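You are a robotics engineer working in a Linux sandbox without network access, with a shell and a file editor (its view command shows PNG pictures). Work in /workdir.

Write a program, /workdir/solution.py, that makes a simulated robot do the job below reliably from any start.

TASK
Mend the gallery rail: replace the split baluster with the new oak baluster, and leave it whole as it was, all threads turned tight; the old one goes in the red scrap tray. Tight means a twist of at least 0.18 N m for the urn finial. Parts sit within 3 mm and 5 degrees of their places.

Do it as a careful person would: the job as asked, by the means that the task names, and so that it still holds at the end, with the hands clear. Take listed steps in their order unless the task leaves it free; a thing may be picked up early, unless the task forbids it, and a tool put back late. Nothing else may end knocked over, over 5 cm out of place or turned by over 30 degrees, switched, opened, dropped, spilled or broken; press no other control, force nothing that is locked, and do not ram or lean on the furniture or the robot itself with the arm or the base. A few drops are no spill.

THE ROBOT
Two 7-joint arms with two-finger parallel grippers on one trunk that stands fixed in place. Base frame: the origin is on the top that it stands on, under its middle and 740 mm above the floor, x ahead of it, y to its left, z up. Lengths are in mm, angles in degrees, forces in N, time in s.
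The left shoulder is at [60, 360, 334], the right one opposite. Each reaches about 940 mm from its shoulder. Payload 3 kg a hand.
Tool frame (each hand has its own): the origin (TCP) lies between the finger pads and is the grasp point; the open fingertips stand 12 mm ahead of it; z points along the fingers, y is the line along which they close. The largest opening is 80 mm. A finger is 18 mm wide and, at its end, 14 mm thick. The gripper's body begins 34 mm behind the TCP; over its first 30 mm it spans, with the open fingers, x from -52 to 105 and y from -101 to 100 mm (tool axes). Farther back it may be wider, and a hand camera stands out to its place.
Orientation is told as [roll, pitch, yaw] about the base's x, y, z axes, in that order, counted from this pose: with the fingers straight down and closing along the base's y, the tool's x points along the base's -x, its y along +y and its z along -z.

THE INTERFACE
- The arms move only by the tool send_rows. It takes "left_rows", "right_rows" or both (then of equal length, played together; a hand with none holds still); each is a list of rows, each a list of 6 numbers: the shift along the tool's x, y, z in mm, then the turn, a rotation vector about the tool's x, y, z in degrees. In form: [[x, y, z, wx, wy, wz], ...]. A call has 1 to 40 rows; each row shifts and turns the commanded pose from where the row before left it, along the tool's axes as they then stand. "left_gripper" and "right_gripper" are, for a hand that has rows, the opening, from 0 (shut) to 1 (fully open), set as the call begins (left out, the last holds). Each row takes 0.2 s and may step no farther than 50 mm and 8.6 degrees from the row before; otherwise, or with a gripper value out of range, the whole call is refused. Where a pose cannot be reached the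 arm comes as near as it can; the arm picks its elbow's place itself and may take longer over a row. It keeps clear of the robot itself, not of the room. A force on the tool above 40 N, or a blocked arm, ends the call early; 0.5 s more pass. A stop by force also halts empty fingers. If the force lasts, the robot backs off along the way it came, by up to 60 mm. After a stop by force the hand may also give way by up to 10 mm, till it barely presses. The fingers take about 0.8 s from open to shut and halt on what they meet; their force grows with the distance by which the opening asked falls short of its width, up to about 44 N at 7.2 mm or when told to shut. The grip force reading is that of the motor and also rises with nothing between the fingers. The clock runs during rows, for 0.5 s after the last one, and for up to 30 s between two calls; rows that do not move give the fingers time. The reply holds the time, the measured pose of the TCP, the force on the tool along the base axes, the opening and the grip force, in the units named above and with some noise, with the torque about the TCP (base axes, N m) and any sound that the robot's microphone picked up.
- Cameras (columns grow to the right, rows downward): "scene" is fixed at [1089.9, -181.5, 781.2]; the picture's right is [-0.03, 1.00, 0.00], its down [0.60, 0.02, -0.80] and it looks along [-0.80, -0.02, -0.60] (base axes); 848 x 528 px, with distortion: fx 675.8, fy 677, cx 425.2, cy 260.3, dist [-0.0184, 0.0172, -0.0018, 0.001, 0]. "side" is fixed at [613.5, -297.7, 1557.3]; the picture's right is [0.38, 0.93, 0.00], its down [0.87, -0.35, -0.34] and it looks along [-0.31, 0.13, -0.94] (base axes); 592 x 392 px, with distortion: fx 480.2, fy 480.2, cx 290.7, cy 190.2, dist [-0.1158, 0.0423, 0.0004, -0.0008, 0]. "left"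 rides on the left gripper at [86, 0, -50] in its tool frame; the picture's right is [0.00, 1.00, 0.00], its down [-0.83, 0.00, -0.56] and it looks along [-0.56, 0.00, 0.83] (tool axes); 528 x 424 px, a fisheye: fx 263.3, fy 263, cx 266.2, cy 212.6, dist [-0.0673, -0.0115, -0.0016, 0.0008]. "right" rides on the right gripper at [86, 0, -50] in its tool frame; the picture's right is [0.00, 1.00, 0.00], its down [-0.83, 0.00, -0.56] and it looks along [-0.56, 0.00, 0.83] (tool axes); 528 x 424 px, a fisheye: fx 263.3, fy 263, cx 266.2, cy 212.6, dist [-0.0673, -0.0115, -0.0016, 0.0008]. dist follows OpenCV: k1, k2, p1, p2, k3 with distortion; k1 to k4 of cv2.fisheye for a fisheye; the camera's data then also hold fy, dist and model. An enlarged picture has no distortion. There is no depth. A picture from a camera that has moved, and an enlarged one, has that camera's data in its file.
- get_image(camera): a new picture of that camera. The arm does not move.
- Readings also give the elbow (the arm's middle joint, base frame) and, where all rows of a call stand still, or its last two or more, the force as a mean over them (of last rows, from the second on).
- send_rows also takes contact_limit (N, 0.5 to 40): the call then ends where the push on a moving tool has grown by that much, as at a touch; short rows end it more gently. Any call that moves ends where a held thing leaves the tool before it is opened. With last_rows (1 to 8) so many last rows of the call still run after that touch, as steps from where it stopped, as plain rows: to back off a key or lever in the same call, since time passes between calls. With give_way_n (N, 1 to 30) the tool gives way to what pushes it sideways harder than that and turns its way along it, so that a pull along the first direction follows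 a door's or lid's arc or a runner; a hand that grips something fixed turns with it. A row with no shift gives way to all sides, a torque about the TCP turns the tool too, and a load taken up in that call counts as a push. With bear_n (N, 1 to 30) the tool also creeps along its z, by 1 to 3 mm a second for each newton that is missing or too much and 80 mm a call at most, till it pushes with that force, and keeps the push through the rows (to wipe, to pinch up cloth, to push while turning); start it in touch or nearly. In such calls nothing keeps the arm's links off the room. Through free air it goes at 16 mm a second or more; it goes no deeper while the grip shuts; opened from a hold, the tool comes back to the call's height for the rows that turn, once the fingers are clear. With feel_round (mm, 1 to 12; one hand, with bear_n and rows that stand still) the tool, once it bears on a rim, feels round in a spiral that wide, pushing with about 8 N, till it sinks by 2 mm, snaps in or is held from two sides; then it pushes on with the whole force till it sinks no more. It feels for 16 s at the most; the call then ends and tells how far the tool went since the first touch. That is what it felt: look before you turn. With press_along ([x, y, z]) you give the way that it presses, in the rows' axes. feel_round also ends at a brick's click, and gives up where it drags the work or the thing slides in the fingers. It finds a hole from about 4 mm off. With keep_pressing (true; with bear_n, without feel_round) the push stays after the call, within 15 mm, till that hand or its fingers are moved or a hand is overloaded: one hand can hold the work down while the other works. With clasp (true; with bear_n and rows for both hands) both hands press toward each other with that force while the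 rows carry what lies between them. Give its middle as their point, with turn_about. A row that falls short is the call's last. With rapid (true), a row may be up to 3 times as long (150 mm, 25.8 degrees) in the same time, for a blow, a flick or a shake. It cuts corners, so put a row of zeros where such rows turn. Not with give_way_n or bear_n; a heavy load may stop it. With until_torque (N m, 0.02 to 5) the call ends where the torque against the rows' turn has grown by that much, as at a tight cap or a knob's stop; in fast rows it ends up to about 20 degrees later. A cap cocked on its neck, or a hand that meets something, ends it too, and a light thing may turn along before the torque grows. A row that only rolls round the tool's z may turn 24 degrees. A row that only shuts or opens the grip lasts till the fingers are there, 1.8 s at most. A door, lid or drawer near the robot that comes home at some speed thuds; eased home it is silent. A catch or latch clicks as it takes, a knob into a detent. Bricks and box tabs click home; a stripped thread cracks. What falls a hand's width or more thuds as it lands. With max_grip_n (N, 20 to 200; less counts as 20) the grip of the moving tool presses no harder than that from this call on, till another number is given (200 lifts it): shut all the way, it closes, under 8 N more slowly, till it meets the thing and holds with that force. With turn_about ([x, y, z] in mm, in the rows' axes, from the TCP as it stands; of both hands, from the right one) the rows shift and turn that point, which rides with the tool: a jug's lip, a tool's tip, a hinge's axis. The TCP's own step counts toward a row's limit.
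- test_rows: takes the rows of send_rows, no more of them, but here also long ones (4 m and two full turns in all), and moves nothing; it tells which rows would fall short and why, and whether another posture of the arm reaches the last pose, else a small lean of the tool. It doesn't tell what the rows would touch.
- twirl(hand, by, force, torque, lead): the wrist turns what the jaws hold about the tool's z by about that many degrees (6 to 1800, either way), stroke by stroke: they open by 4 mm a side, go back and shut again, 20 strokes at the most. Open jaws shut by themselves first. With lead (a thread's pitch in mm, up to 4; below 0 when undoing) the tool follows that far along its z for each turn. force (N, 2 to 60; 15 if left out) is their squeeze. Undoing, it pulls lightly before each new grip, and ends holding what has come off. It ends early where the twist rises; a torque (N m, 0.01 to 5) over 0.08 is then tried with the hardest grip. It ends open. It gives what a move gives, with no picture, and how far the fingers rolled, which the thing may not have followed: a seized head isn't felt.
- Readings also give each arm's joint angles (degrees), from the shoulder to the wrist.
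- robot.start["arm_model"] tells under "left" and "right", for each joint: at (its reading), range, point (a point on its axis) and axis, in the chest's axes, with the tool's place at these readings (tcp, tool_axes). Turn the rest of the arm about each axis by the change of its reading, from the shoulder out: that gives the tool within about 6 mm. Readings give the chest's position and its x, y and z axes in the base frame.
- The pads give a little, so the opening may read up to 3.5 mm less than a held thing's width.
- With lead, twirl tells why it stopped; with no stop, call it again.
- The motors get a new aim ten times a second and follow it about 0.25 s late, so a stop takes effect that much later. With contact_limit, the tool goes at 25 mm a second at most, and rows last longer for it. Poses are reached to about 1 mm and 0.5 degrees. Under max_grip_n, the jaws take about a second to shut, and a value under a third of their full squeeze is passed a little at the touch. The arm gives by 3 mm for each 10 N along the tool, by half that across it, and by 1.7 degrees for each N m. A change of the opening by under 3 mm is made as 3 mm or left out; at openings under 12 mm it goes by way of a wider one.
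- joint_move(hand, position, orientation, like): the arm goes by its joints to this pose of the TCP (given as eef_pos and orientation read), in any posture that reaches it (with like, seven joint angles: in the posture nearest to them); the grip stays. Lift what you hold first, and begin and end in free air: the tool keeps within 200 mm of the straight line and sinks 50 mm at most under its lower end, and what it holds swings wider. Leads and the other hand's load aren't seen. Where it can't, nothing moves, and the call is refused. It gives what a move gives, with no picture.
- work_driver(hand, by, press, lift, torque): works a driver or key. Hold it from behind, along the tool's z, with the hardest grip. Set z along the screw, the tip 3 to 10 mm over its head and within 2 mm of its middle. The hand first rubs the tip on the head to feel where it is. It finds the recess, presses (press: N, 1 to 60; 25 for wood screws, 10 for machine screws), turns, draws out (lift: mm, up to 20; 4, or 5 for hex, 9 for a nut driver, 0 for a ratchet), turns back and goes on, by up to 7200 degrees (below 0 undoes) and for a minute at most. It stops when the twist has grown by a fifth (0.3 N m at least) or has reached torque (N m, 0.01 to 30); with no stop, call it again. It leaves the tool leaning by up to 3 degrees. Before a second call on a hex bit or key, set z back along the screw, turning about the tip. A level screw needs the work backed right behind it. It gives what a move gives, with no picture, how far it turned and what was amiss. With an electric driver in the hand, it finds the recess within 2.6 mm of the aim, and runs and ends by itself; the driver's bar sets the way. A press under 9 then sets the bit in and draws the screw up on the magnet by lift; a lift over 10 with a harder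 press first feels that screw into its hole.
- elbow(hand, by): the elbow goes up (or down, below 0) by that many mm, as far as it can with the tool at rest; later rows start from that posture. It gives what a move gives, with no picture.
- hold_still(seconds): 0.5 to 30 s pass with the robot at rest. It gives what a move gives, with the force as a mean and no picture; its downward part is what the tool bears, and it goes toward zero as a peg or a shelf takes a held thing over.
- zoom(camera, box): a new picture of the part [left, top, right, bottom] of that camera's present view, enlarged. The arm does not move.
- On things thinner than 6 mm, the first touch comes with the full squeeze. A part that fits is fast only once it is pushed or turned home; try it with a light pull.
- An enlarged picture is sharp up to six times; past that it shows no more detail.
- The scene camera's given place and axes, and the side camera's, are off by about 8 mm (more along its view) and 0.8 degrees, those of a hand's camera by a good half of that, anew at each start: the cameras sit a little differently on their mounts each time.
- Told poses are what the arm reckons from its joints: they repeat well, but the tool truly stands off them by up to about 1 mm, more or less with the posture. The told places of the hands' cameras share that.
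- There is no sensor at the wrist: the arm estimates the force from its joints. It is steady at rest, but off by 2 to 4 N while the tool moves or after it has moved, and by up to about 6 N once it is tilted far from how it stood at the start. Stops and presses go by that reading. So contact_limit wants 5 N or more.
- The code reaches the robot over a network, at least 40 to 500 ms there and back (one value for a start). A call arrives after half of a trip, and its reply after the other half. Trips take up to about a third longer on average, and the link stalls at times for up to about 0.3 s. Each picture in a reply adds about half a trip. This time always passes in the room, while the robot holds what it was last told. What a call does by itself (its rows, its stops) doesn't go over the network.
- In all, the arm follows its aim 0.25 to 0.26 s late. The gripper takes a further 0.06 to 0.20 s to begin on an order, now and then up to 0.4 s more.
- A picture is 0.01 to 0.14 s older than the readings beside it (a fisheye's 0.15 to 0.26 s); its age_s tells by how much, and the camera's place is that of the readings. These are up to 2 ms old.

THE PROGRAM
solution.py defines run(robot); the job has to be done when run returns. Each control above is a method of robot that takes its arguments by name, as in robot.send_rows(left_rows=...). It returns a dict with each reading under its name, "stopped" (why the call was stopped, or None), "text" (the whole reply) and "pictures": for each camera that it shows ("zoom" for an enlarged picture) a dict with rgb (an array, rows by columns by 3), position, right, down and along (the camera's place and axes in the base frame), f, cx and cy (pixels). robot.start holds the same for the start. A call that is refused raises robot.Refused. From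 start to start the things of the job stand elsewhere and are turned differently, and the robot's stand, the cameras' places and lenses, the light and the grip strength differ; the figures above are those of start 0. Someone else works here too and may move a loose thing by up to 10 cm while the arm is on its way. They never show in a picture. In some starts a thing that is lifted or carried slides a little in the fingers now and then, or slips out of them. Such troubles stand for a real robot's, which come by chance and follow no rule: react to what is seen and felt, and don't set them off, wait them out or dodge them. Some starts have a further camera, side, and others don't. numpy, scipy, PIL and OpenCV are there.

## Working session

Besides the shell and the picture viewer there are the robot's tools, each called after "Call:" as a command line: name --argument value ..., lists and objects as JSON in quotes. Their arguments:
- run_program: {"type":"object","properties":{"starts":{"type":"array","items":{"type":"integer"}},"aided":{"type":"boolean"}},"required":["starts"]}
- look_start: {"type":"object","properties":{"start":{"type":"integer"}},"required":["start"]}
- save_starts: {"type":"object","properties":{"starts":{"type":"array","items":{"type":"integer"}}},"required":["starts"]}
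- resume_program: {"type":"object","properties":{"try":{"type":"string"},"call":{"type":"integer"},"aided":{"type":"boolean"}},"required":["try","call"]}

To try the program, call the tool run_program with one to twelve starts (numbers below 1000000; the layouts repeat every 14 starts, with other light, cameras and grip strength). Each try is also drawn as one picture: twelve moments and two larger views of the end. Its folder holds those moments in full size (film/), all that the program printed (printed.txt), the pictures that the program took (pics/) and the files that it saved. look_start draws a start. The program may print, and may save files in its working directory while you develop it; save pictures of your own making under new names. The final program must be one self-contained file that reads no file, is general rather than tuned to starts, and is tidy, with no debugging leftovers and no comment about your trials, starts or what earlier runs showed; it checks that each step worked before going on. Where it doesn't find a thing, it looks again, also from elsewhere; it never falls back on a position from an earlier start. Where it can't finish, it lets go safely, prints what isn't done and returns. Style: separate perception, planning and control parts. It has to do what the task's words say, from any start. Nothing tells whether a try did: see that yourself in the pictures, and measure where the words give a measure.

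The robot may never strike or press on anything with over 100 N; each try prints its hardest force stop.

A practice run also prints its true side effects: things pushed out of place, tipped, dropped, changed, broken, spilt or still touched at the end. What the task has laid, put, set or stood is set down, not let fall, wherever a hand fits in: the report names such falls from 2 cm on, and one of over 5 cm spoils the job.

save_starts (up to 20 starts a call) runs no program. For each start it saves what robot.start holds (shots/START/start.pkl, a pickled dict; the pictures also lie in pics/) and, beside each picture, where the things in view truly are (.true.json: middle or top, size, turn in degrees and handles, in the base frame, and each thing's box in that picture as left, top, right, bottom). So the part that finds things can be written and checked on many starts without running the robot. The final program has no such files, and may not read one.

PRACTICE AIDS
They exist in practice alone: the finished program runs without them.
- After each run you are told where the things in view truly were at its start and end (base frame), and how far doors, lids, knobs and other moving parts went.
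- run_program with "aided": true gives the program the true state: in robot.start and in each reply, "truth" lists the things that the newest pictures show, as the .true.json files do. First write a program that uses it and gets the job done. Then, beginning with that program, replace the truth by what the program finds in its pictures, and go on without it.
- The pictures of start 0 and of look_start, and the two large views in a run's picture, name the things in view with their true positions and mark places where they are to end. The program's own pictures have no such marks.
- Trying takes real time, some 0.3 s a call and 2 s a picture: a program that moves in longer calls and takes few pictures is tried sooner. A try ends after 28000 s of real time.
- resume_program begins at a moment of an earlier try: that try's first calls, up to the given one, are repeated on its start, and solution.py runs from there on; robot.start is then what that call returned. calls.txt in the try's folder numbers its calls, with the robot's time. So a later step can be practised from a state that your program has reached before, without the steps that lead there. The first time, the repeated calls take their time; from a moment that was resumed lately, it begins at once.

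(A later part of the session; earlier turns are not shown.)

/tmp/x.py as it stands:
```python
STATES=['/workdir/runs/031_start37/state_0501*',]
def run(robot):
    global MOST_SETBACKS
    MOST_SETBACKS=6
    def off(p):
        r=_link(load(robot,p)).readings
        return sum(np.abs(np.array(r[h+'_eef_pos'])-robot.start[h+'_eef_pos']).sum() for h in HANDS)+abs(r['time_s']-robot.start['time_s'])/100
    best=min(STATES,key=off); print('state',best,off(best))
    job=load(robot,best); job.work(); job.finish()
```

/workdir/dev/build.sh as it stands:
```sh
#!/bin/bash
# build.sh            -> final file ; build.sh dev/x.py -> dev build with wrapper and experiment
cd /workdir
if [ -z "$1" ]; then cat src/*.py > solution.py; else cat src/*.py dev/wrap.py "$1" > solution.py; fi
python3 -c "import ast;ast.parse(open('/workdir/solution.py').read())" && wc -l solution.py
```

```bash
cd /workdir; cat src/40_control.py src/47_joiner.py
```

```text
# =============================================================================
# Control
# =============================================================================

STILL = [0.0] * 6
WIGGLE = np.array([1.5, 1.5, -2.0, 0.5, 0.5, 1.2])


class Link:
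    """Passes calls to the robot and keeps its newest readings."""

    def __init__(self, robot):
        self.robot = robot
        self.readings = dict(robot.start)
        self.hands = {name: Hand(self, name) for name in HANDS}

    def call(self, control, **arguments):
        try:
            reply = getattr(self.robot, control)(**arguments)
        except self.robot.Refused as refusal:
            raise NoWay(f"{control} was refused: {refusal}")
        self.readings.update(reply)
        for hand in self.hands.values():
            hand.arm.q = hand.read("joint angles")
        return reply


class Hand:
    """One arm with its gripper and camera.

    aim: the pose that it has been told to take; way_back: poses that lead from there into free air
    """

    def __init__(self, link, name):
        self.link, self.name = link, name
        start = link.readings
        picture = start["pictures"][name]
        self.mount = Mount(View(picture, Mount()).tool[:3, 3] - self.read("eef_pos"))
        self.calibrated = False
        self.first_view = View(picture, self.mount)
        self.arm = Arm(name, start["arm_model"][name], pose(start["chest position"], np.transpose(start["chest axes"])))
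        self.aim = self.pose
        self.at_rest = True
        self.opening = FULL_OPENING
        self.way_back = []

    def read(self, what):
        return np.array(self.link.readings[f"{self.name}_{what}"], float)

    @property
    def pose(self):
        axes = Rotation.from_euler("xyz", self.read("orientation"), degrees=True).as_matrix()
        return pose(self.read("eef_pos"), axes @ FINGERS_DOWN)

    @property
    def width(self):
        return float(self.read("gripper_width"))

    def error(self):
        """From where the tool is to where it should be, in its own axes."""
        return untwist(inverse(self.pose) @ self.aim)

    def send(self, rows, **options):
        """Plays rows. Tells whether they ended early at the touch that was asked for."""
        rows = np.round(rows, 4).tolist()
        self.at_rest = not np.any(rows[-1])
        for first in range(0, len(rows), 40):
            stopped = self.link.call("send_rows", **{f"{self.name}_rows": rows[first:first + 40]}, **options)["stopped"]
            if stopped:
                self.aim = self.pose
                if "asked" not in stopped:
                    raise Trouble(f"the {self.name} hand was stopped: {stopped}")
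                return True
        return False

    def line(self, target, step=25.0, swing=6.0, trim=0.0, via=(), **options):
        """Goes straight to a pose, taking out that share of the present error. Tells whether a touch ended it."""
        way = [self.aim]
        for corner in (*via, target):
            way += interpolate(way[-1], corner, step, swing)
        rows = [untwist(inverse(a) @ b) for a, b in zip(way, way[1:])]
        rows[0] += trim * np.clip(self.error(), -2, 2)
        if self.send(rows, **options):
            return True
        self.aim = target
        error = self.error()
        if np.linalg.norm(error[:3]) > 12 or np.linalg.norm(error[3:]) > 5:
            self.aim = self.pose
            self.arm.refused = np.r_[self.arm.refused, self.arm.solve(target, self.arm.q)[0]]
            raise NoWay(f"the {self.name} arm fell short")
        return False

    def glide(self, target, limit=9):
        """Goes straight to a pose where nothing should be in the way."""
        if self.line(target, step=5, contact_limit=limit):
            raise Trouble(f"something is in the way of the {self.name} hand")

    def lower(self, target):
        """Goes slowly down to a pose or to a touch; tells whether it touched. A stop well short is tried again."""
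        touched = self.line(target, step=2, contact_limit=6)
        if touched and self.pose[2, 3] - target[2, 3] > 5.5:
            self.aim = raised(target, self.pose[2, 3] - target[2, 3])
            self.send([STILL])
            touched = self.line(target, step=1, contact_limit=7)
        return touched

    def back_out(self):
        if self.way_back and angle_between(self.aim[:3, 0], self.way_back[0][:3, 0]) > 10:
            self.roll_to(pose(self.aim[:3, 3], self.way_back[0][:3, :3]))
        while self.way_back:
            self.glide(self.way_back[0], 15)
            del self.way_back[0]

    def roll(self, angle, opening=None, rise=0.0):
        """Rolls round the fingers' axis, having set them to an opening first, if one is given."""
        count = int(abs(angle) / 20) + 1
        rows = [[0, 0, 0, 0, 0, angle / count]] * count + [[0, 0, -rise, 0, 0, 0]] * bool(rise)
        if opening is None:
            self.send(rows)
        else:
            self.send([STILL] + rows, **{f"{self.name}_gripper": opening / FULL_OPENING})
        self.aim = backed(self.aim @ turn(Z, angle), rise)

    def room_to_roll(self, angle, ahead=0.0):
        """How much of a roll the arm can make with some to spare, from that far ahead along the fingers."""
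        step = np.copysign(4.0, angle)
        rows = [[0, 0, float(ahead), 0, 0, 0]] + [[0, 0, 0, 0, 0, float(step)]] * min(int(angle / step) + 2, 39)
        short = re.search(r"row (\d+)", self.link.call("test_rows", **{f"{self.name}_rows": rows})["text"])
        return step * np.clip(int(short[1]) - 3, 0, angle / step) if short else angle

    def roll_to(self, target):
        """Rolls round the fingers' axis to the target's side, then goes to it."""
        self.roll(heading(self.aim[:3, :3].T @ target[:3, 0]))
        self.line(target, trim=0.6)

    def settle(self, points, tolerance=0.3, tries=12):
        """Shakes off the joints' friction till these points of the tool stand over where they should."""
        for attempt in range(tries):
            miss = (apply(self.pose, points) - apply(self.aim, points))[:, :2]
            if np.linalg.norm(miss, axis=1).max() < tolerance + 0.04 * attempt:
                break
            self.send([WIGGLE, untwist(inverse(twist(WIGGLE))) + 0.5 * np.clip(self.error(), -2, 2), STILL])

    def follow(self, postures):
        """Moves through postures, in steps short enough to keep to the planned way."""
        for goal in postures:
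            ends = self.arm.tool_at([self.arm.q, goal])[:, :3, 3]
            count = int(max(np.abs(goal - self.arm.q)[:6].max() / 45, abs(goal - self.arm.q)[6] / 90,
                            np.linalg.norm(ends[1] - ends[0]) / 200)) + 1
            for q in np.linspace(self.arm.q, goal, count + 1)[1:]:
                self.step_to(q)

    def step_to(self, q):
        """Goes to a posture by the joints or, where the robot will not, by rows along the same way."""
        before, *via, T = self.arm.tool_at(np.linspace(self.arm.q, q, 7))
        angles = Rotation.from_matrix(T[:3, :3] @ FINGERS_DOWN).as_euler("xyz", degrees=True)
        try:
            stopped = self.link.call("joint_move", hand=self.name, position=T[:3, 3].tolist(),
                                     orientation=angles.tolist(), like=q.tolist())["stopped"]
            self.aim, self.at_rest = self.pose if stopped else T, False
        except NoWay:
            stopped = self.line(T, step=10, swing=3, via=via, contact_limit=15) and "it met something"
        if stopped:
            if "held thing" not in stopped:
                self.way_back = [before]
                self.arm.refused = np.r_[self.arm.refused, [self.arm.q] * 3]
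            raise Trouble(f"the {self.name} arm was stopped: {stopped}")

    def open(self, width):
        self.opening = width
        if abs(width - self.width) > 2:
            self.send([STILL], **{f"{self.name}_gripper": min(width / FULL_OPENING, 1.0)})

    def close(self, force=200):
        self.send([STILL, STILL], max_grip_n=force, **{f"{self.name}_gripper": 0.0})

    def grips(self, part):
        return -4 < self.width - width_held(part, inverse(part.offset)) < 2.5 and self.read("grip_force") > 5

    def twirl(self, angle, torque):
        """One stroke down a thread, which leaves the fingers open. Tells whether the twist rose to the torque."""
        reply = self.link.call("twirl", hand=self.name, by=float(angle), lead=THREAD_PITCH, force=40, torque=torque)
        self.aim, self.at_rest, ending = self.pose, True, reply["stopped"] or ""
        if "no room" in ending:
            self.close()
            snug = self.line(self.aim @ turn(Z, angle), swing=5, until_torque=torque)
            self.open(self.opening)
            return snug
        if ending and "twist" not in ending:
            raise Trouble(f"the {self.name} hand was stopped: {ending}")
        return bool(ending)

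    def twist_felt(self):
        """The torque against a forward roll."""
        return -self.read("moment") @ self.pose[:3, 2]

    def cover(self):
        boxes = hand_boxes(self.width)
        return solid(Boxes(*(a[[0, -4, -3, -2, -1]] for a in (boxes.centre, boxes.axes, boxes.half))), 0.8)

    def picture(self, control, **arguments):
        if not self.at_rest:
            self.send([STILL])
        picture, = self.link.call(control, camera=self.name, **arguments)["pictures"].values()
        return View(picture, self.mount, self.cover())

    def look(self):
        return self.picture("get_image")

    def close_ups(self, shape, others, margin):
        """Enlarged pictures of where the shape is expected."""
        expected = copy(self.first_view)
        expected.tool, expected.cover = self.pose, self.cover()
        return [self.picture("zoom", box=box) for box in zoom_boxes(expected, shape, others, margin)]


class Body:
    """Both arms, moved on planned ways. While one works, the other rests."""

    def __init__(self, hands, scene):
        self.hands, self.scene = hands, scene
        self.planner = Planner({name: hand.arm for name, hand in hands.items()}, scene)

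    def held(self, hand):
        return next((part for part in self.scene.parts if part.base is hand), None)

    def other(self, hand):
        return next(other for other in self.hands.values() if other is not hand)

    def load(self, hand):
        part = self.held(hand)
        return part.kind.boxes.at(part.offset) if part else Boxes()

    def travel(self, hand, q, **options):
        """Goes to a posture. A finial that hangs from the fingers is carried gently, and kept upright."""
        part, load = self.held(hand), self.load(hand)
        way = self.planner.route(hand.arm, hand.arm.q, q, hand.width, load, **options)
        if part and part.kind is FINIAL_KIND and angle_between(part.offset[:3, 2], -Z) < 10:
            way = self.planner.steadied(hand.arm, way, hand.width, load)
        hand.follow(way)

    def rest(self, hand):
        q = self.planner.rest_posture(hand.arm)
        if np.abs(q - hand.arm.q).max() > 8:
            self.travel(hand, q)

    def visit(self, hand, poses, **options):
        """Goes to the first of these poses that it can reach; tells whether there was one."""
        for T in poses:
            for reach in self.planner.reaches(hand.arm, [T], hand.width, margin=TRAVEL_MARGIN, load=self.load(hand))[:1]:
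                self.rest(self.other(hand))
                with suppress(NoWay):
                    self.travel(hand, reach.postures[0], **options)
                    return True
        return False


# =============================================================================
# Control: handling the parts
# =============================================================================

SQUARED_BY_PADS = np.array([1, 0, 1, 0, 1, 0])
PAST_A_HELD_RAIL = (150, -150, 125, -125)   # how far aside the camera sees past it
MOST_TURNS = 10
SNUG, TIGHT = 0.3, 0.22   # N m
NUDGES = [flat_pose(x, y, 0, yaw) for x, y, yaw in (
    (0, 0, 0), (1.3, 0, 0), (-1.3, 0, 0), (0, 1.2, 0), (0, -1.2, 0), (0, 0, 0.4), (0, 0, -0.4), (2.5, 0, 0), (-2.5, 0, 0))]


class Joiner:
    """Takes parts up, sets them down, fits them and turns their threads."""

    def __init__(self, body, scout):
        self.body, self.scout, self.scene = body, scout, body.scene

    def look_at(self, hand, part, access):
        """Goes to where an access begins and measures the part there."""
        self.body.rest(self.body.other(hand))
        self.body.travel(hand, access.postures[0])
        self.remeasure(hand, part)

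    def remeasure(self, hand, part):
        """Measures a part, which has to be about where it was."""
        before = part.pose
        self.scout.measure(hand, part)
        if misplacement(part, before, part.pose) > 12:
            raise Trouble(f"the {part.name} has been moved")

    def approach(self, hand, part, grasp, access):
        """Brings the open fingers round a part."""
        hand.open(opening_for(part, grasp))
        self.look_at(hand, part, access)
        _, near, T = way_in(part, part.pose @ grasp)
        hand.line(near, trim=0.6)
        self.scout.confirm(hand, part)
        hand.way_back = [near]
        hand.glide(T)
        hand.settle([X * 20, -X * 20], 0.4)

    def seize(self, hand, part, grasp):
        offset, base = part.offset, part.base
        miss = untwist(inverse(hand.pose) @ part.pose @ grasp)
        hand.close()
        part.put(twist(miss * SQUARED_BY_PADS) @ inverse(grasp), hand)
        if not hand.grips(part):
            part.put(offset, base)
            raise Trouble(f"the fingers did not get the {part.name}")

    def take(self, hand, part, grasp, access):
        on_frame = part.base is self.scene.frame
        self.approach(hand, part, grasp, access)
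        out, part.tight = way_out(part, hand.aim, on_frame), False
        if on_frame and part.kind is FINIAL_KIND:
            self.unscrew(hand, part, grasp, access)
        else:
            self.seize(hand, part, grasp)
        part.astray = False
        hand.way_back = out
        hand.back_out()
        self.scout.measure_held(hand, part)

    def bring(self, hand, part, access):
        """Carries a held part to its place, and leaves it there."""
        scene, place = self.scene, access.place
        if place.base is scene.tray:
            self.look_at(hand, scene.tray, access)
        elif place.base is scene.top_rail:
            over = hand.arm.tool_at(access.postures[0])[0]
            if self.body.visit(hand, [over @ pose(Y * aside) for aside in PAST_A_HELD_RAIL]):
                self.remeasure(hand, scene.top_rail)
        self.body.travel(hand, access.postures[-1])
        if place.base is not scene.frame:
            self.set_down(hand, part, place)
        elif part.kind is FINIAL_KIND:
            self.screw_on(hand, part, access)
        else:
            self.fit_in(hand, part, place)
        self.leave(hand, part)

    def leave(self, hand, part):
        hand.open(opening_for(part, inverse(part.pose) @ hand.aim))
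        clear = hand.way_back[-1] if part.tight else backed(hand.aim, APPROACH)
        hand.way_back = [backed(clear, FINIAL_TIP if part.kind is FINIAL_KIND else 0)]
        hand.back_out()
        if part.tight:
            self.scout.measure(hand, self.scene.frame)
        self.scout.confirm(hand, part)

    def set_down(self, hand, part, place):
        self.scout.measure_held(hand, part)
        T = place.pose @ inverse(part.offset)
        hand.line(raised(T, 45), trim=0.6)
        hand.way_back = way_out(part, T, False)
        hand.glide(raised(T, 8))
        if not hand.lower(raised(T, -4)) or abs(hand.pose[2, 3] - T[2, 3]) > 4:
            raise Trouble(f"the {part.name} did not come to rest where it should")
        part.put(place.pose)

    def drag(self, hand, part, drag):
        """Drags a part along the table. It has to be looked for afterwards."""
        hand.open(drag.opening)
        self.look_at(hand, part, drag.pick)
        _, near, T = way_in(part, part.pose @ drag.grasp)
        hand.line(near, trim=0.6)
        hand.way_back = [near]
        if drag.opening:
            hand.glide(T)
            hand.close(20)
        else:
            hand.glide(raised(T, 8))
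            hand.lower(raised(T, -4))
        part.put(shifted(part.pose, drag.way))
        part.lose()
        hand.line(shifted(hand.aim, drag.way), step=5, contact_limit=20)
        hand.open(drag.opening)
        hand.way_back = [backed(hand.aim, APPROACH)]
        hand.back_out()

    def let_go(self, hand):
        """Lowers a held part straight down onto whatever is there, and leaves it."""
        part, start = self.body.held(hand), hand.aim
        hand.line(raised(start, -self.body.load(hand).lowest(start[None])[0] - 4), step=4, contact_limit=7)
        hand.open(hand.opening)
        part.lose()
        hand.way_back = [backed(hand.aim, APPROACH)]

    def fit_in(self, hand, part, place):
        """Lowers a baluster into its mortise, or a rail over the studs. After a miss it aims a little aside."""
        pins, entry = handling(part).pins, handling(part).entry
        for nudge in NUDGES:
            self.scout.measure_held(hand, part)
            if part.kind is BALUSTER_KIND:
                self.scout.measure(hand, self.scene.frame)
            seat = place.pose @ nudge
            T = seat @ inverse(part.offset)
            for above in way_out(part, T, True)[::-1]:
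                hand.line(above, trim=0.6)
            hand.way_back = way_out(part, T, True)
            hand.glide(raised(T, entry + 5))
            hand.settle(apply(part.offset, pins))
            if self.sinks(hand, part, seat, T, entry - 8) and self.sinks(hand, part, seat, T, 0):
                return part.put(place.offset, self.scene.frame)
            hand.back_out()
        raise Trouble(f"the {part.name} does not go into its place")

    def sinks(self, hand, part, seat, T, height):
        """Lowers a held part to a height over its seat; tells whether it got there squarely."""
        hand.lower(raised(T, height or -4.5))
        self.scout.measure_held(hand, part)
        pins = handling(part).pins
        return np.abs(apply(part.pose, pins) - apply(raised(seat, height), pins)).max() < 3

    def stroke(self, hand, access, ahead=0.0):
        """The rolls from the planned grasp at which a forward stroke at a finial begins and ends."""
        low, high = (hand.room_to_roll(roll, ahead) for roll in access.rolls)
        length = min(high - low, LONGEST_STROKE)
        if length < LEAST_STROKE / 2:
            raise Trouble("there is no room to turn the finial")
        first = np.clip(-length / 2, low, high - length)
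        return first, first + length

    def unscrew(self, hand, part, grasp, access):
        """From open fingers round a finial to holding it just over its stud. While it turns, it counts as lost."""
        first, last = self.stroke(hand, access)
        roll, travel = 0.0, max(part.offset[2, 3] - FINIAL_SEAT - 1, 0)
        part.lose()
        hand.open(handling(part).width + 14)
        for needed in THREAD_LENGTH + THREAD_PITCH * np.array([0.6, 2.5, 5]):
            while travel < needed:
                risen = hand.aim[2, 3] - FINIAL_SEAT - FINIAL_GRIP
                hand.roll(last - roll, hand.opening, min(travel, THREAD_LENGTH) - risen)
                hand.roll(first - last, 0)
                roll, travel = first, travel + THREAD_PITCH * (last - first) / 360
            hand.roll(-roll, hand.opening)
            roll, T = 0.0, hand.aim
            hand.settle([Z * 0], 0.5)
            hand.close()
            part.put(inverse(grasp), hand)
            hand.way_back = [raised(T, 30)]
            if not hand.line(raised(T, 11), step=3, contact_limit=12) and self.scout.stays_down(hand, part):
                return
            part.lose()
            hand.line(T, step=3)
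        raise Trouble("the finial does not come off")

    def screw_on(self, hand, part, access):
        self.scout.measure_held(hand, part)
        if angle_between(part.offset[:3, 2], -Z) > 3 or np.hypot(*part.offset[:2, 3]) > 2.5:
            raise Trouble("the finial sits askew in the fingers")
        self.scout.measure(hand, self.scene.frame)
        foot, entry = self.scout.stud_foot(hand, part), handling(part).entry
        first, last = self.stroke(hand, access, hand.aim[2, 3] - foot[2] - FINIAL_GRIP - entry / 2)
        on_axis = tool_down(foot + Z * FINIAL_GRIP, heading(-hand.aim[:3, 0]))
        T = pose(foot, on_axis[:3, :3]) @ pose(-part.offset[:3, 3])
        hand.way_back = way_out(part, T, True)
        hand.line(raised(T, entry + 6), trim=0.6)
        hand.settle([part.offset[:3, 3]])
        if not hand.lower(raised(T, entry - 5)):
            raise Trouble("the finial did not meet its stud")
        hand.roll(np.clip(last, 0, 40))
        part.lose()
        hand.roll(first - np.clip(last, 0, 40), handling(part).width + 14)
        self.tighten(hand, part, raised(on_axis, THREAD_LENGTH) @ turn(Z, first), last - first)

    def retighten(self, hand, part, grasp, access):
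        self.approach(hand, part, grasp, access)
        first, last = self.stroke(hand, access)
        hand.roll(first)
        part.lose()
        self.tighten(hand, part, hand.aim, last - first)
        self.leave(hand, part)

    def tighten(self, hand, part, start, length):
        """Turns a finial down its thread, by strokes that each begin at the pose start, till it proves tight."""
        depth, idle = start[2, 3] - FINIAL_SEAT - FINIAL_GRIP, []
        for turned_so_far in np.arange(length, MOST_TURNS * 360, length):
            snug = hand.twirl(length, SNUG)
            idle.append(hand.twist_felt())
            if snug:
                start = pose((*hand.pose[:2, 3], start[2, 3]), start[:3, :3])
            again = raised(start, -min(THREAD_PITCH * turned_so_far / 360, depth))
            hand.roll_to(again)
            idle.append(hand.twist_felt())
            if snug:
                part.tight = self.bears_twist(hand, np.mean(idle), min(length, 24))
                if part.tight:
                    return part.put(part.seat, self.scene.frame)
                hand.open(hand.opening)
                hand.roll_to(again)
        part.astray = True
        raise Trouble("the finial does not come tight")

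    def bears_twist(self, hand, idle, most_roll):
        """Turns on in small steps, with a grip that slips before the thread can strip; tells whether it stays tight.

        idle: what the twist reads with open fingers
        """
        hand.close(30)
        felt = []
        for _ in range(int(most_roll / 2)):
            hand.roll(2)
            felt.append(hand.twist_felt())
            hand.send([STILL])
            felt.append(hand.twist_felt())
            if len(felt) >= 12 and np.mean(felt[-8:]) - idle > TIGHT:
                return True
        return False
```

```bash
cat /tmp/bash_jobs.1000/cc4a987df2ba/stdout | cut -c1-160
```

```text
0 cpu 128 finia:l 0.1/5.4 w3,4 246 19s | finia:r 1.0/6.0 w2,3 300 26s | top r:r -1.0/0.4 w2,1  11s | sub r:r -0.8/6.9 w1,2  19s | split:l -1.4/-1.0 w1,4  4s | n
1 cpu 141 finia:l 0.2/5.6 w2,5 126 32s | finia:l 1.1/5.9 w5,2 300 27s | top r:r -1.0/0.7 w3,1  13s | sub r:r -0.8/6.3 w1,1  12s | split:l -1.4/-1.0 w1,3  6s | n
2 cpu 171 finia:l 1.1/6.2 w2,3 300 18s | finia:l 0.1/5.1 w2,2 180 46s | top r:r -1.3/-0.9 w1,5  12s | sub r:r -1.1/5.6 w4,3  44s | split:l -1.1/-1.2 w1,2  4s | 
3 cpu 128 finia:l -1.4/1.3 w2,2 36 16s | finia:r 1.1/5.3 w1,3 300 31s | top r:r -1.1/-0.2 w3,1  8s | sub r:r -1.0/6.3 w1,1  25s | split:l -1.1/-1.2 w1,4  5s | n
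4 cpu 113 finia:l -1.3/5.3 w3,5 42 9s | finia:l 0.8/5.8 w1,1 276 20s | top r:r -0.8/0.1 w3,1  15s | sub r:r -0.7/6.4 w1,1  15s | split:l -1.1/-1.0 w1,3  5s | ne
5 cpu 90 finia:l 0.4/5.2 w3,3 126 9s | finia:r 1.1/5.8 w4,4 300 30s | top r:r -0.5/-0.5 w2,1  5s | sub r:r -0.4/6.2 w1,1  3s | split:l -1.1/-0.9 w1,3  4s | new 
6 cpu 140 finia:l -0.2/5.3 w5,6 120 20s | finia:l 1.1/5.9 w2,1 300 23s | top r:r -0.4/0.3 w2,1  18s | sub r:r -0.2/6.2 w1,1  13s | split:l -1.2/-0.9 w1,3  5s | 

real	15m38.683s
user	15m17.256s
sys	0m3.604s
7 cpu 125 finia:l 1.0/6.6 w1,6 300 23s | finia:l 1.0/6.6 w2,2 300 21s | top r:r -0.4/1.6 w1,4  19s | sub r:r -0.1/6.7 w3,4  16s | split:l -1.1/-1.1 w1,3  5s | n
8 cpu 141 finia:l 1.1/6.2 w1,4 300 18s | finia:r 1.1/6.6 w1,3 300 23s | top r:r -0.4/2.0 w2,3  18s | sub r:r -0.2/7.1 w3,2  18s | split:l -1.2/-1.2 w1,4  5s | n
9 cpu 122 finia:l -0.7/5.6 w3,6 60 16s | finia:l 1.1/5.9 w2,3 210 31s | top r:r -1.2/1.0 w2,1  14s | sub r:r -1.0/6.5 w1,1  5s | split:l -1.3/-1.0 w1,3  6s | ne
10 cpu 136 finia:l -0.7/5.6 w3,4 60 12s | finia:l 1.0/5.7 w1,1 252 29s | top r:r -0.9/0.2 w5,1  14s | sub r:r -0.8/6.7 w1,1  18s | split:l -1.2/-1.0 w1,3  6s | 
11 cpu 157 finia:l 1.1/5.3 w2,4 300 19s | finia:r 1.1/5.3 w1,4 300 18s | top r:l -0.3/0.4 w1,4  22s | sub r:l -0.2/6.9 w4,3  48s | split:l -1.1/-1.2 w1,2  4s | 
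12 cpu 124 finia:l 0.8/5.4 w1,2 288 13s | finia:r 1.1/6.6 w3,3 300 17s | top r:r -0.5/1.1 w2,1  15s | sub r:r -0.4/6.4 w3,1  17s | split:l -1.2/-1.0 w1,3  5s | 
13 cpu 130 finia:l -0.2/5.6 w4,5 78 17s | finia:l 1.1/5.9 w3,4 216 31s | top r:r -0.9/1.1 w2,1  12s | sub r:r -0.8/6.5 w1,1  12s | split:l -1.3/-1.0 w1,3  5s | 

real	16m6.564s
user	15m43.791s
sys	0m3.096s
```

```bash
cat /tmp/dry_a.txt /tmp/dry_b.txt | grep -ciE "trouble|fail|no way|error"; cat /tmp/dry_a.txt /tmp/dry_b.txt | awk '{print $1, NF, substr($0, length($0)-70)}' | head -30; cd /workdir; dev/build.sh dev/x12.py
```

```text
0
0 61  w1,3  3s | finia:l -0.6/0.2 w1,6 240 6s | finia:r -1.1/1.0 w7,4 300 8s
1 61 w1,1  1s | finia:l -0.7/0.0 w2,4 120 8s | finia:l -0.2/1.1 w3,3 174 11s
2 61  w2,5  3s | finia:l -0.6/1.1 w2,4 288 8s | finia:l -1.0/0.1 w1,2 168 4s
3 61  w1,1  1s | finia:l -1.0/-1.5 w2,2 36 8s | finia:r -0.3/1.1 w1,3 300 7s
4 61 w1,2  2s | finia:l -0.8/-1.1 w3,7 42 11s | finia:l -0.2/0.8 w3,1 276 9s
5 61  w1,1  1s | finia:l -0.3/0.3 w1,4 120 5s | finia:r -0.5/1.1 w4,4 300 7s
6 61 1,1  1s | finia:l -0.3/-0.1 w1,6 120 10s | finia:l -0.3/1.1 w3,3 288 6s
 0 
real 2 real	15m38.683s
user 2 user	15m17.256s
sys 2 sys	0m3.604s
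7 61  w2,5  3s | finia:l -0.7/1.1 w1,5 300 5s | finia:l -0.2/1.1 w3,3 300 6s
8 61  w2,3  3s | finia:l -0.3/1.1 w1,2 300 5s | finia:r -0.4/1.2 w1,4 300 9s
9 61 w1,1  1s | finia:l -0.7/-0.7 w2,7 60 7s | finia:l -0.2/1.1 w5,3 264 15s
10 61 1,1  1s | finia:l -0.7/-0.6 w1,4 60 11s | finia:l -0.2/1.1 w4,2 186 12s
11 61 w4,3  4s | finia:l -1.4/1.0 w7,6 300 10s | finia:r -0.5/1.0 w4,5 300 6s
12 61 2,4  3s | finia:l -0.6/0.6 w2,8 270 10s | finia:r -0.3/1.2 w3,4 300 10s
13 61 w1,1  1s | finia:l -0.8/-0.2 w2,5 78 9s | finia:l -0.2/1.1 w3,3 234 11s
 0 
real 2 real	16m6.564s
user 2 user	15m43.791s
sys 2 sys	0m3.096s
2541 solution.py
```

Call:
run_program --starts '[42,44,45,49,50,53]' --aided true

```text
start 42: the program ran to its end; ended at 1885 s after 947 calls; force stops 0; side effects: none; picture: runs/036_start42/film.png
truly, at the start (base frame, mm): gallery base rail middle [148.0, -87.0, 95.0], turned 29.0 degrees; oak baluster middle [51.0, -143.0, 90.0], turned 29.0 degrees; oak baluster middle [99.0, -115.0, 90.0], turned 29.0 degrees; oak baluster middle [148.0, -87.0, 90.0], turned 29.0 degrees; oak baluster middle [433.0, -61.0, 11.0], turned 53.0 degrees; oak baluster middle [246.0, -32.0, 90.0], turned 29.0 degrees; mortised sub rail middle [148.0, -87.0, 157.0], turned 29.0 degrees; molded top rail middle [148.0, -87.0, 173.0], turned 29.0 degrees; urn finial middle [2.0, -170.0, 209.0], turned 29.0 degrees; urn finial middle [294.0, -5.0, 209.0], turned 29.0 degrees; split baluster middle [197.0, -60.0, 90.0], turned 29.0 degrees; red scrap tray top [417.0, 106.0, 4.0], turned 45.0 degrees; red scrap tray middle [417.0, 106.0, 15.0], turned 45.0 degrees
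truly, at the end (base frame, mm): gallery base rail middle [149.0, -87.0, 95.0], turned 29.0 degrees; oak baluster middle [51.0, -141.0, 90.0], turned 29.0 degrees; oak baluster middle [101.0, -114.0, 90.0], turned 29.0 degrees; oak baluster middle [149.0, -87.0, 90.0], turned 29.0 degrees; oak baluster middle [198.0, -60.0, 90.0], turned 29.0 degrees; oak baluster middle [247.0, -33.0, 90.0], turned 29.0 degrees; mortised sub rail middle [150.0, -88.0, 157.0], turned 29.0 degrees; molded top rail middle [150.0, -87.0, 173.0], turned 29.0 degrees; urn finial middle [2.0, -168.0, 209.0], turned 146.0 degrees; urn finial middle [296.0, -6.0, 209.0], turned 86.0 degrees; split baluster middle [417.0, 105.0, 15.0], turned -135.0 degrees; red scrap tray top [417.0, 106.0, 4.0], turned 45.0 degrees
Step: find the parts
Step: take off the finial
Step: take off the finial
Step: take off the top rail
Step: take off the sub rail
Step: scrap the split baluster
Step: scenario
SCENARIO new baluster 0 -1
Step: fit the new baluster
Step: fit the sub rail
Step: scenario
Step: fit the top rail
Step: scenario
SCENARIO finial 120 -1
Setback: the finial does not lie properly in the fingers
Step: put the finial aside
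Step: fit the finial
Step: fit the finial
Step: check the result
The gallery rail is mended.

start 44: the program ran to its end; ended at 1680 s after 957 calls; force stops 0; side effects: none; picture: runs/036_start44/film.png
truly, at the start (base frame, mm): gallery base rail middle [208.0, -79.0, 95.0], turned 109.0 degrees; oak baluster middle [244.0, -185.0, 90.0], turned 109.0 degrees; oak baluster middle [226.0, -132.0, 90.0], turned 109.0 degrees; oak baluster middle [208.0, -79.0, 90.0], turned 109.0 degrees; oak baluster middle [349.0, 163.0, 11.0], turned 98.0 degrees; oak baluster middle [172.0, 27.0, 90.0], turned 109.0 degrees; mortised sub rail middle [208.0, -79.0, 157.0], turned 109.0 degrees; molded top rail middle [208.0, -79.0, 173.0], turned 109.0 degrees; urn finial middle [262.0, -238.0, 209.0], turned 109.0 degrees; urn finial middle [154.0, 80.0, 209.0], turned 109.0 degrees; split baluster middle [190.0, -26.0, 90.0], turned 109.0 degrees; red scrap tray top [220.0, 270.0, 4.0], turned 90.0 degrees
truly, at the end (base frame, mm): gallery base rail middle [210.0, -79.0, 95.0], turned 109.0 degrees; oak baluster middle [245.0, -185.0, 90.0], turned 109.0 degrees; oak baluster middle [228.0, -132.0, 90.0], turned 109.0 degrees; oak baluster middle [210.0, -79.0, 90.0], turned 109.0 degrees; oak baluster middle [192.0, -26.0, 90.0], turned -72.0 degrees; oak baluster middle [174.0, 27.0, 90.0], turned 108.0 degrees; mortised sub rail middle [209.0, -79.0, 157.0], turned 109.0 degrees; molded top rail middle [210.0, -79.0, 173.0], turned 108.0 degrees; urn finial middle [263.0, -238.0, 209.0], turned 173.0 degrees; urn finial middle [156.0, 80.0, 209.0], turned 167.0 degrees; split baluster middle [220.0, 270.0, 15.0], turned -90.0 degrees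; red scrap tray top [220.0, 270.0, 4.0], turned 90.0 degrees
truly, parts that move: air press platen slides from 0 (shut) to 100 (open) mm: 0 at the start, 0 to 0 on the way, 0 at the end
Step: find the parts
Step: take off the finial
Step: take off the finial
Step: take off the top rail
Step: take off the sub rail
Step: scrap the split baluster
Step: scenario
Step: fit the new baluster
Step: fit the sub rail
Step: scenario
SCENARIO top rail 0 -1
  shove 95
Step: find the top rail
Step: fit the top rail
Step: scenario
Step: fit the finial
Step: fit the finial
Step: check the result
The gallery rail is mended.

start 45: the program ran to its end; ended at 2018 s after 968 calls; force stops 0; side effects: none; picture: runs/036_start45/film.png
truly, at the start (base frame, mm): gallery base rail middle [169.0, -109.0, 95.0], turned 91.0 degrees; oak baluster middle [171.0, -221.0, 90.0], turned 91.0 degrees; oak baluster middle [170.0, -165.0, 90.0], turned 91.0 degrees; oak baluster middle [169.0, -109.0, 90.0], turned 91.0 degrees; oak baluster middle [295.0, 123.0, 11.0], turned 108.0 degrees; oak baluster middle [167.0, 3.0, 90.0], turned 91.0 degrees; mortised sub rail middle [169.0, -109.0, 157.0], turned 91.0 degrees; molded top rail middle [169.0, -109.0, 173.0], turned 91.0 degrees; urn finial middle [172.0, -277.0, 209.0], turned 91.0 degrees; urn finial middle [166.0, 59.0, 209.0], turned 91.0 degrees; split baluster middle [168.0, -53.0, 90.0], turned 91.0 degrees; red scrap tray top [220.0, 270.0, 4.0], turned 90.0 degrees
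truly, at the end (base frame, mm): gallery base rail middle [169.0, -109.0, 95.0], turned 91.0 degrees; oak baluster middle [171.0, -221.0, 90.0], turned 91.0 degrees; oak baluster middle [170.0, -165.0, 90.0], turned 91.0 degrees; oak baluster middle [169.0, -110.0, 90.0], turned 91.0 degrees; oak baluster middle [30.0, -162.0, 11.0], turned 0.0 degrees; oak baluster middle [167.0, 2.0, 90.0], turned 91.0 degrees; mortised sub rail middle [369.0, -349.0, 25.0], turned 90.0 degrees; molded top rail middle [370.0, -350.0, 9.0], turned 90.0 degrees; urn finial middle [310.0, -100.0, 28.0], turned 68.0 degrees; urn finial middle [380.0, -40.0, 28.0], turned 94.0 degrees; split baluster middle [220.0, 269.0, 15.0], turned -90.0 degrees; red scrap tray top [220.0, 270.0, 4.0], turned 90.0 degrees; leaflet middle [-289.0, -366.0, 133.0], turned 92.0 degrees; red scrap tray middle [220.0, 270.0, 15.0], turned 90.0 degrees
Step: find the parts
Step: take off the finial
Step: take off the finial
Step: take off the top rail
Step: take off the sub rail
Step: scrap the split baluster
Step: scenario
SCENARIO new baluster -60 1
  shove 60
Step: find the new baluster
Step: fit the new baluster
Setback: the new baluster needed a stopover
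Step: fit the new baluster
Setback: the new baluster needed a stopover
Step: fit the new baluster
Setback: the new baluster needed a stopover
Step: fit the new baluster
Setback: the new baluster needed a stopover
Step: fit the new baluster
Setback: the new baluster needed a stopover
Step: fit the new baluster
Setback: something is in the way of the left hand
Step: find the new baluster
Step: fit the new baluster
Setback: the new baluster needed a stopover
Step: fit the new baluster
Setback: the new baluster needed a stopover
Step: fit the new baluster
Setback: the new baluster needed a stopover
Step: fit the new baluster
Setback: the new baluster needed a stopover
Step: fit the new baluster
Setback: the new baluster needed a stopover
Step: fit the new baluster
Setback: the new baluster needed a stopover
Step: fit the new baluster
Setback: the new baluster needed a stopover
Not done: sub rail not in its place; top rail not in its place; finial not in its place; finial not in its place; new baluster not in its place; finial not tight; finial not tight.

start 49: the program ran to its end; ended at 1549 s after 1081 calls; force stops 0; side effects: none; picture: runs/036_start49/film.png
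truly, at the start (base frame, mm): gallery base rail middle [258.0, 57.0, 95.0], turned 47.0 degrees; oak baluster middle [182.0, -25.0, 90.0], turned 47.0 degrees; oak baluster middle [220.0, 16.0, 90.0], turned 47.0 degrees; oak baluster middle [258.0, 57.0, 90.0], turned 47.0 degrees; oak baluster middle [451.0, 34.0, 11.0], turned 58.0 degrees; oak baluster middle [335.0, 139.0, 90.0], turned 47.0 degrees; mortised sub rail middle [258.0, 57.0, 157.0], turned 47.0 degrees; molded top rail middle [258.0, 57.0, 173.0], turned 47.0 degrees; urn finial middle [144.0, -66.0, 209.0], turned 47.0 degrees; urn finial middle [373.0, 180.0, 209.0], turned 47.0 degrees; split baluster middle [297.0, 98.0, 90.0], turned 47.0 degrees; red scrap tray top [559.0, 247.0, 4.0], turned 45.0 degrees; red scrap tray middle [559.0, 247.0, 15.0], turned 45.0 degrees
truly, at the end (base frame, mm): gallery base rail middle [259.0, 57.0, 95.0], turned 47.0 degrees; oak baluster middle [183.0, -25.0, 90.0], turned 47.0 degrees; oak baluster middle [221.0, 16.0, 90.0], turned 47.0 degrees; oak baluster middle [259.0, 57.0, 90.0], turned 47.0 degrees; oak baluster middle [451.0, 34.0, 11.0], turned 58.0 degrees; oak baluster middle [336.0, 138.0, 90.0], turned 47.0 degrees; mortised sub rail middle [259.0, 57.0, 157.0], turned 47.0 degrees; molded top rail middle [291.0, 322.0, 9.0], turned 40.0 degrees; urn finial middle [139.0, -221.0, 28.0], turned 91.0 degrees; urn finial middle [400.0, 580.0, 28.0], turned 151.0 degrees; split baluster middle [298.0, 98.0, 90.0], turned 47.0 degrees; red scrap tray top [559.0, 247.0, 4.0], turned 45.0 degrees
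Step: find the parts
Step: take off the finial
Step: take off the finial
Step: take off the top rail
Step: take off the sub rail
Setback: the right hand was stopped: stopped in row 12 (right hand): the held thing left the tool; the commanded pose is now the measured one
Step: find the sub rail
Setback: the gallery base is not where it was
Step: find the gallery base
Step: find the sub rail
Setback: the gallery base is not where it was
Step: find the gallery base
Step: find the sub rail
Setback: the gallery base is not where it was
Step: find the gallery base
Step: find the sub rail
Setback: the gallery base is not where it was
Step: find the gallery base
Step: find the sub rail
Setback: the gallery base is not where it was
Step: find the gallery base
Step: find the sub rail
Setback: the gallery base is not where it was
Step: find the gallery base
Step: find the sub rail
Setback: the gallery base is not where it was
Step: find the gallery base
Step: find the sub rail
Setback: the gallery base is not where it was
Step: find the gallery base
Step: find the sub rail
Setback: the gallery base is not where it was
Step: find the gallery base
Step: find the sub rail
Setback: the gallery base is not where it was
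Step: find the gallery base
Step: find the sub rail
Setback: the gallery base is not where it was
Step: find the gallery base
Step: find the sub rail
Setback: the gallery base is not where it was
Step: find the gallery base
Step: find the sub rail
Setback: the gallery base is not where it was
Step: find the gallery base
Step: find the sub rail
Setback: the gallery base is not where it was
Step: find the gallery base
Step: find the sub rail
Setback: the gallery base is not where it was
Not done: sub rail not in its place; top rail not in its place; finial not in its place; finial not in its place; new baluster not in its place; finial not tight; finial not tight; split baluster not in the tray.

start 50: the program ran to its end; ended at 2668 s after 1288 calls; force stops 0; side effects: none; picture: runs/036_start50/film.png
truly, at the start (base frame, mm): gallery base rail middle [265.0, -17.0, 95.0], turned 46.0 degrees; oak baluster middle [188.0, -98.0, 90.0], turned 46.0 degrees; oak baluster middle [227.0, -58.0, 90.0], turned 46.0 degrees; oak baluster middle [265.0, -17.0, 90.0], turned 46.0 degrees; oak baluster middle [517.0, 95.0, 11.0], turned 38.0 degrees; oak baluster middle [342.0, 64.0, 90.0], turned 46.0 degrees; mortised sub rail middle [265.0, -17.0, 157.0], turned 46.0 degrees; molded top rail middle [265.0, -17.0, 173.0], turned 46.0 degrees; urn finial middle [149.0, -139.0, 209.0], turned 46.0 degrees; urn finial middle [381.0, 104.0, 209.0], turned 46.0 degrees; split baluster middle [304.0, 23.0, 90.0], turned 46.0 degrees; red scrap tray top [559.0, 247.0, 4.0], turned 45.0 degrees
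truly, at the end (base frame, mm): gallery base rail middle [266.0, -17.0, 95.0], turned 46.0 degrees; oak baluster middle [188.0, -97.0, 90.0], turned 46.0 degrees; oak baluster middle [227.0, -57.0, 90.0], turned 46.0 degrees; oak baluster middle [267.0, -17.0, 90.0], turned 46.0 degrees; oak baluster middle [306.0, 23.0, 90.0], turned -134.0 degrees; oak baluster middle [345.0, 63.0, 90.0], turned 46.0 degrees; mortised sub rail middle [267.0, -17.0, 157.0], turned 46.0 degrees; molded top rail middle [267.0, -17.0, 173.0], turned 46.0 degrees; urn finial middle [149.0, -137.0, 209.0], turned -10.0 degrees; urn finial middle [383.0, 103.0, 209.0], turned 72.0 degrees; split baluster middle [558.0, 247.0, 15.0], turned 45.0 degrees; red scrap tray top [559.0, 247.0, 4.0], turned 45.0 degrees
Step: find the parts
Step: take off the finial
Step: take off the finial
Step: take off the top rail
Step: take off the sub rail
Step: scrap the split baluster
Step: scenario
SCENARIO new baluster -120 -1
  shove 80
Step: find the new baluster
Step: fit the new baluster
Setback: the new baluster needed a stopover
Step: fit the new baluster
Step: fit the sub rail
Step: scenario
SCENARIO top rail 120 1
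  shove 95
Step: find the top rail
Step: fit the top rail
Step: scenario
SCENARIO finial -60 -1
Setback: the left arm was stopped: stopped (left hand): the held thing left the tool; the commanded pose is now the measured one
Step: find the finial
Step: fit the finial
Setback: the finial needed a stopover
Step: fit the finial
Setback: the finial needed a stopover
Step: fit the finial
Setback: the right hand was stopped: stopped in row 8 (right hand): the held thing left the tool; the commanded pose is now the measured one
Step: find the finial
Step: fit the finial
Setback: the finial needed a stopover
Step: fit the finial
Setback: the finial needed a stopover
Step: fit the finial
Setback: the finial needed a stopover
Step: fit the finial
Step: fit the finial
Step: check the result
The gallery rail is mended.

start 53: the program ran to its end; ended at 1675 s after 886 calls; force stops 0; side effects: none; picture: runs/036_start53/film.png
truly, at the start (base frame, mm): gallery base rail middle [199.0, -58.0, 95.0], turned 84.0 degrees; oak baluster middle [187.0, -170.0, 90.0], turned 84.0 degrees; oak baluster middle [193.0, -114.0, 90.0], turned 84.0 degrees; oak baluster middle [199.0, -58.0, 90.0], turned 84.0 degrees; oak baluster middle [348.0, 144.0, 11.0], turned 100.0 degrees; oak baluster middle [211.0, 53.0, 90.0], turned 84.0 degrees; mortised sub rail middle [199.0, -58.0, 157.0], turned 84.0 degrees; molded top rail middle [199.0, -58.0, 173.0], turned 84.0 degrees; urn finial middle [181.0, -225.0, 209.0], turned 84.0 degrees; urn finial middle [217.0, 109.0, 209.0], turned 84.0 degrees; split baluster middle [205.0, -3.0, 90.0], turned 84.0 degrees
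truly, at the end (base frame, mm): gallery base rail middle [201.0, -58.0, 95.0], turned 84.0 degrees; oak baluster middle [190.0, -170.0, 90.0], turned 84.0 degrees; oak baluster middle [195.0, -114.0, 90.0], turned 84.0 degrees; oak baluster middle [201.0, -58.0, 90.0], turned 84.0 degrees; oak baluster middle [207.0, -3.0, 90.0], turned -96.0 degrees; oak baluster middle [213.0, 53.0, 90.0], turned 84.0 degrees; mortised sub rail middle [201.0, -58.0, 157.0], turned 84.0 degrees; molded top rail middle [201.0, -58.0, 173.0], turned 84.0 degrees; urn finial middle [184.0, -226.0, 209.0], turned 78.0 degrees; urn finial middle [219.0, 109.0, 209.0], turned 82.0 degrees; split baluster middle [221.0, 270.0, 15.0], turned -90.0 degrees; red scrap tray top [220.0, 270.0, 4.0], turned 90.0 degrees
Step: find the parts
Step: take off the finial
Step: take off the finial
Step: take off the top rail
Step: take off the sub rail
Step: scrap the split baluster
Step: scenario
Step: fit the new baluster
Step: fit the sub rail
Step: scenario
SCENARIO top rail 0 -1
  shove 60
Step: find the top rail
Step: fit the top rail
Step: scenario
Step: fit the finial
Step: fit the finial
Step: check the result
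The gallery rail is mended.
```

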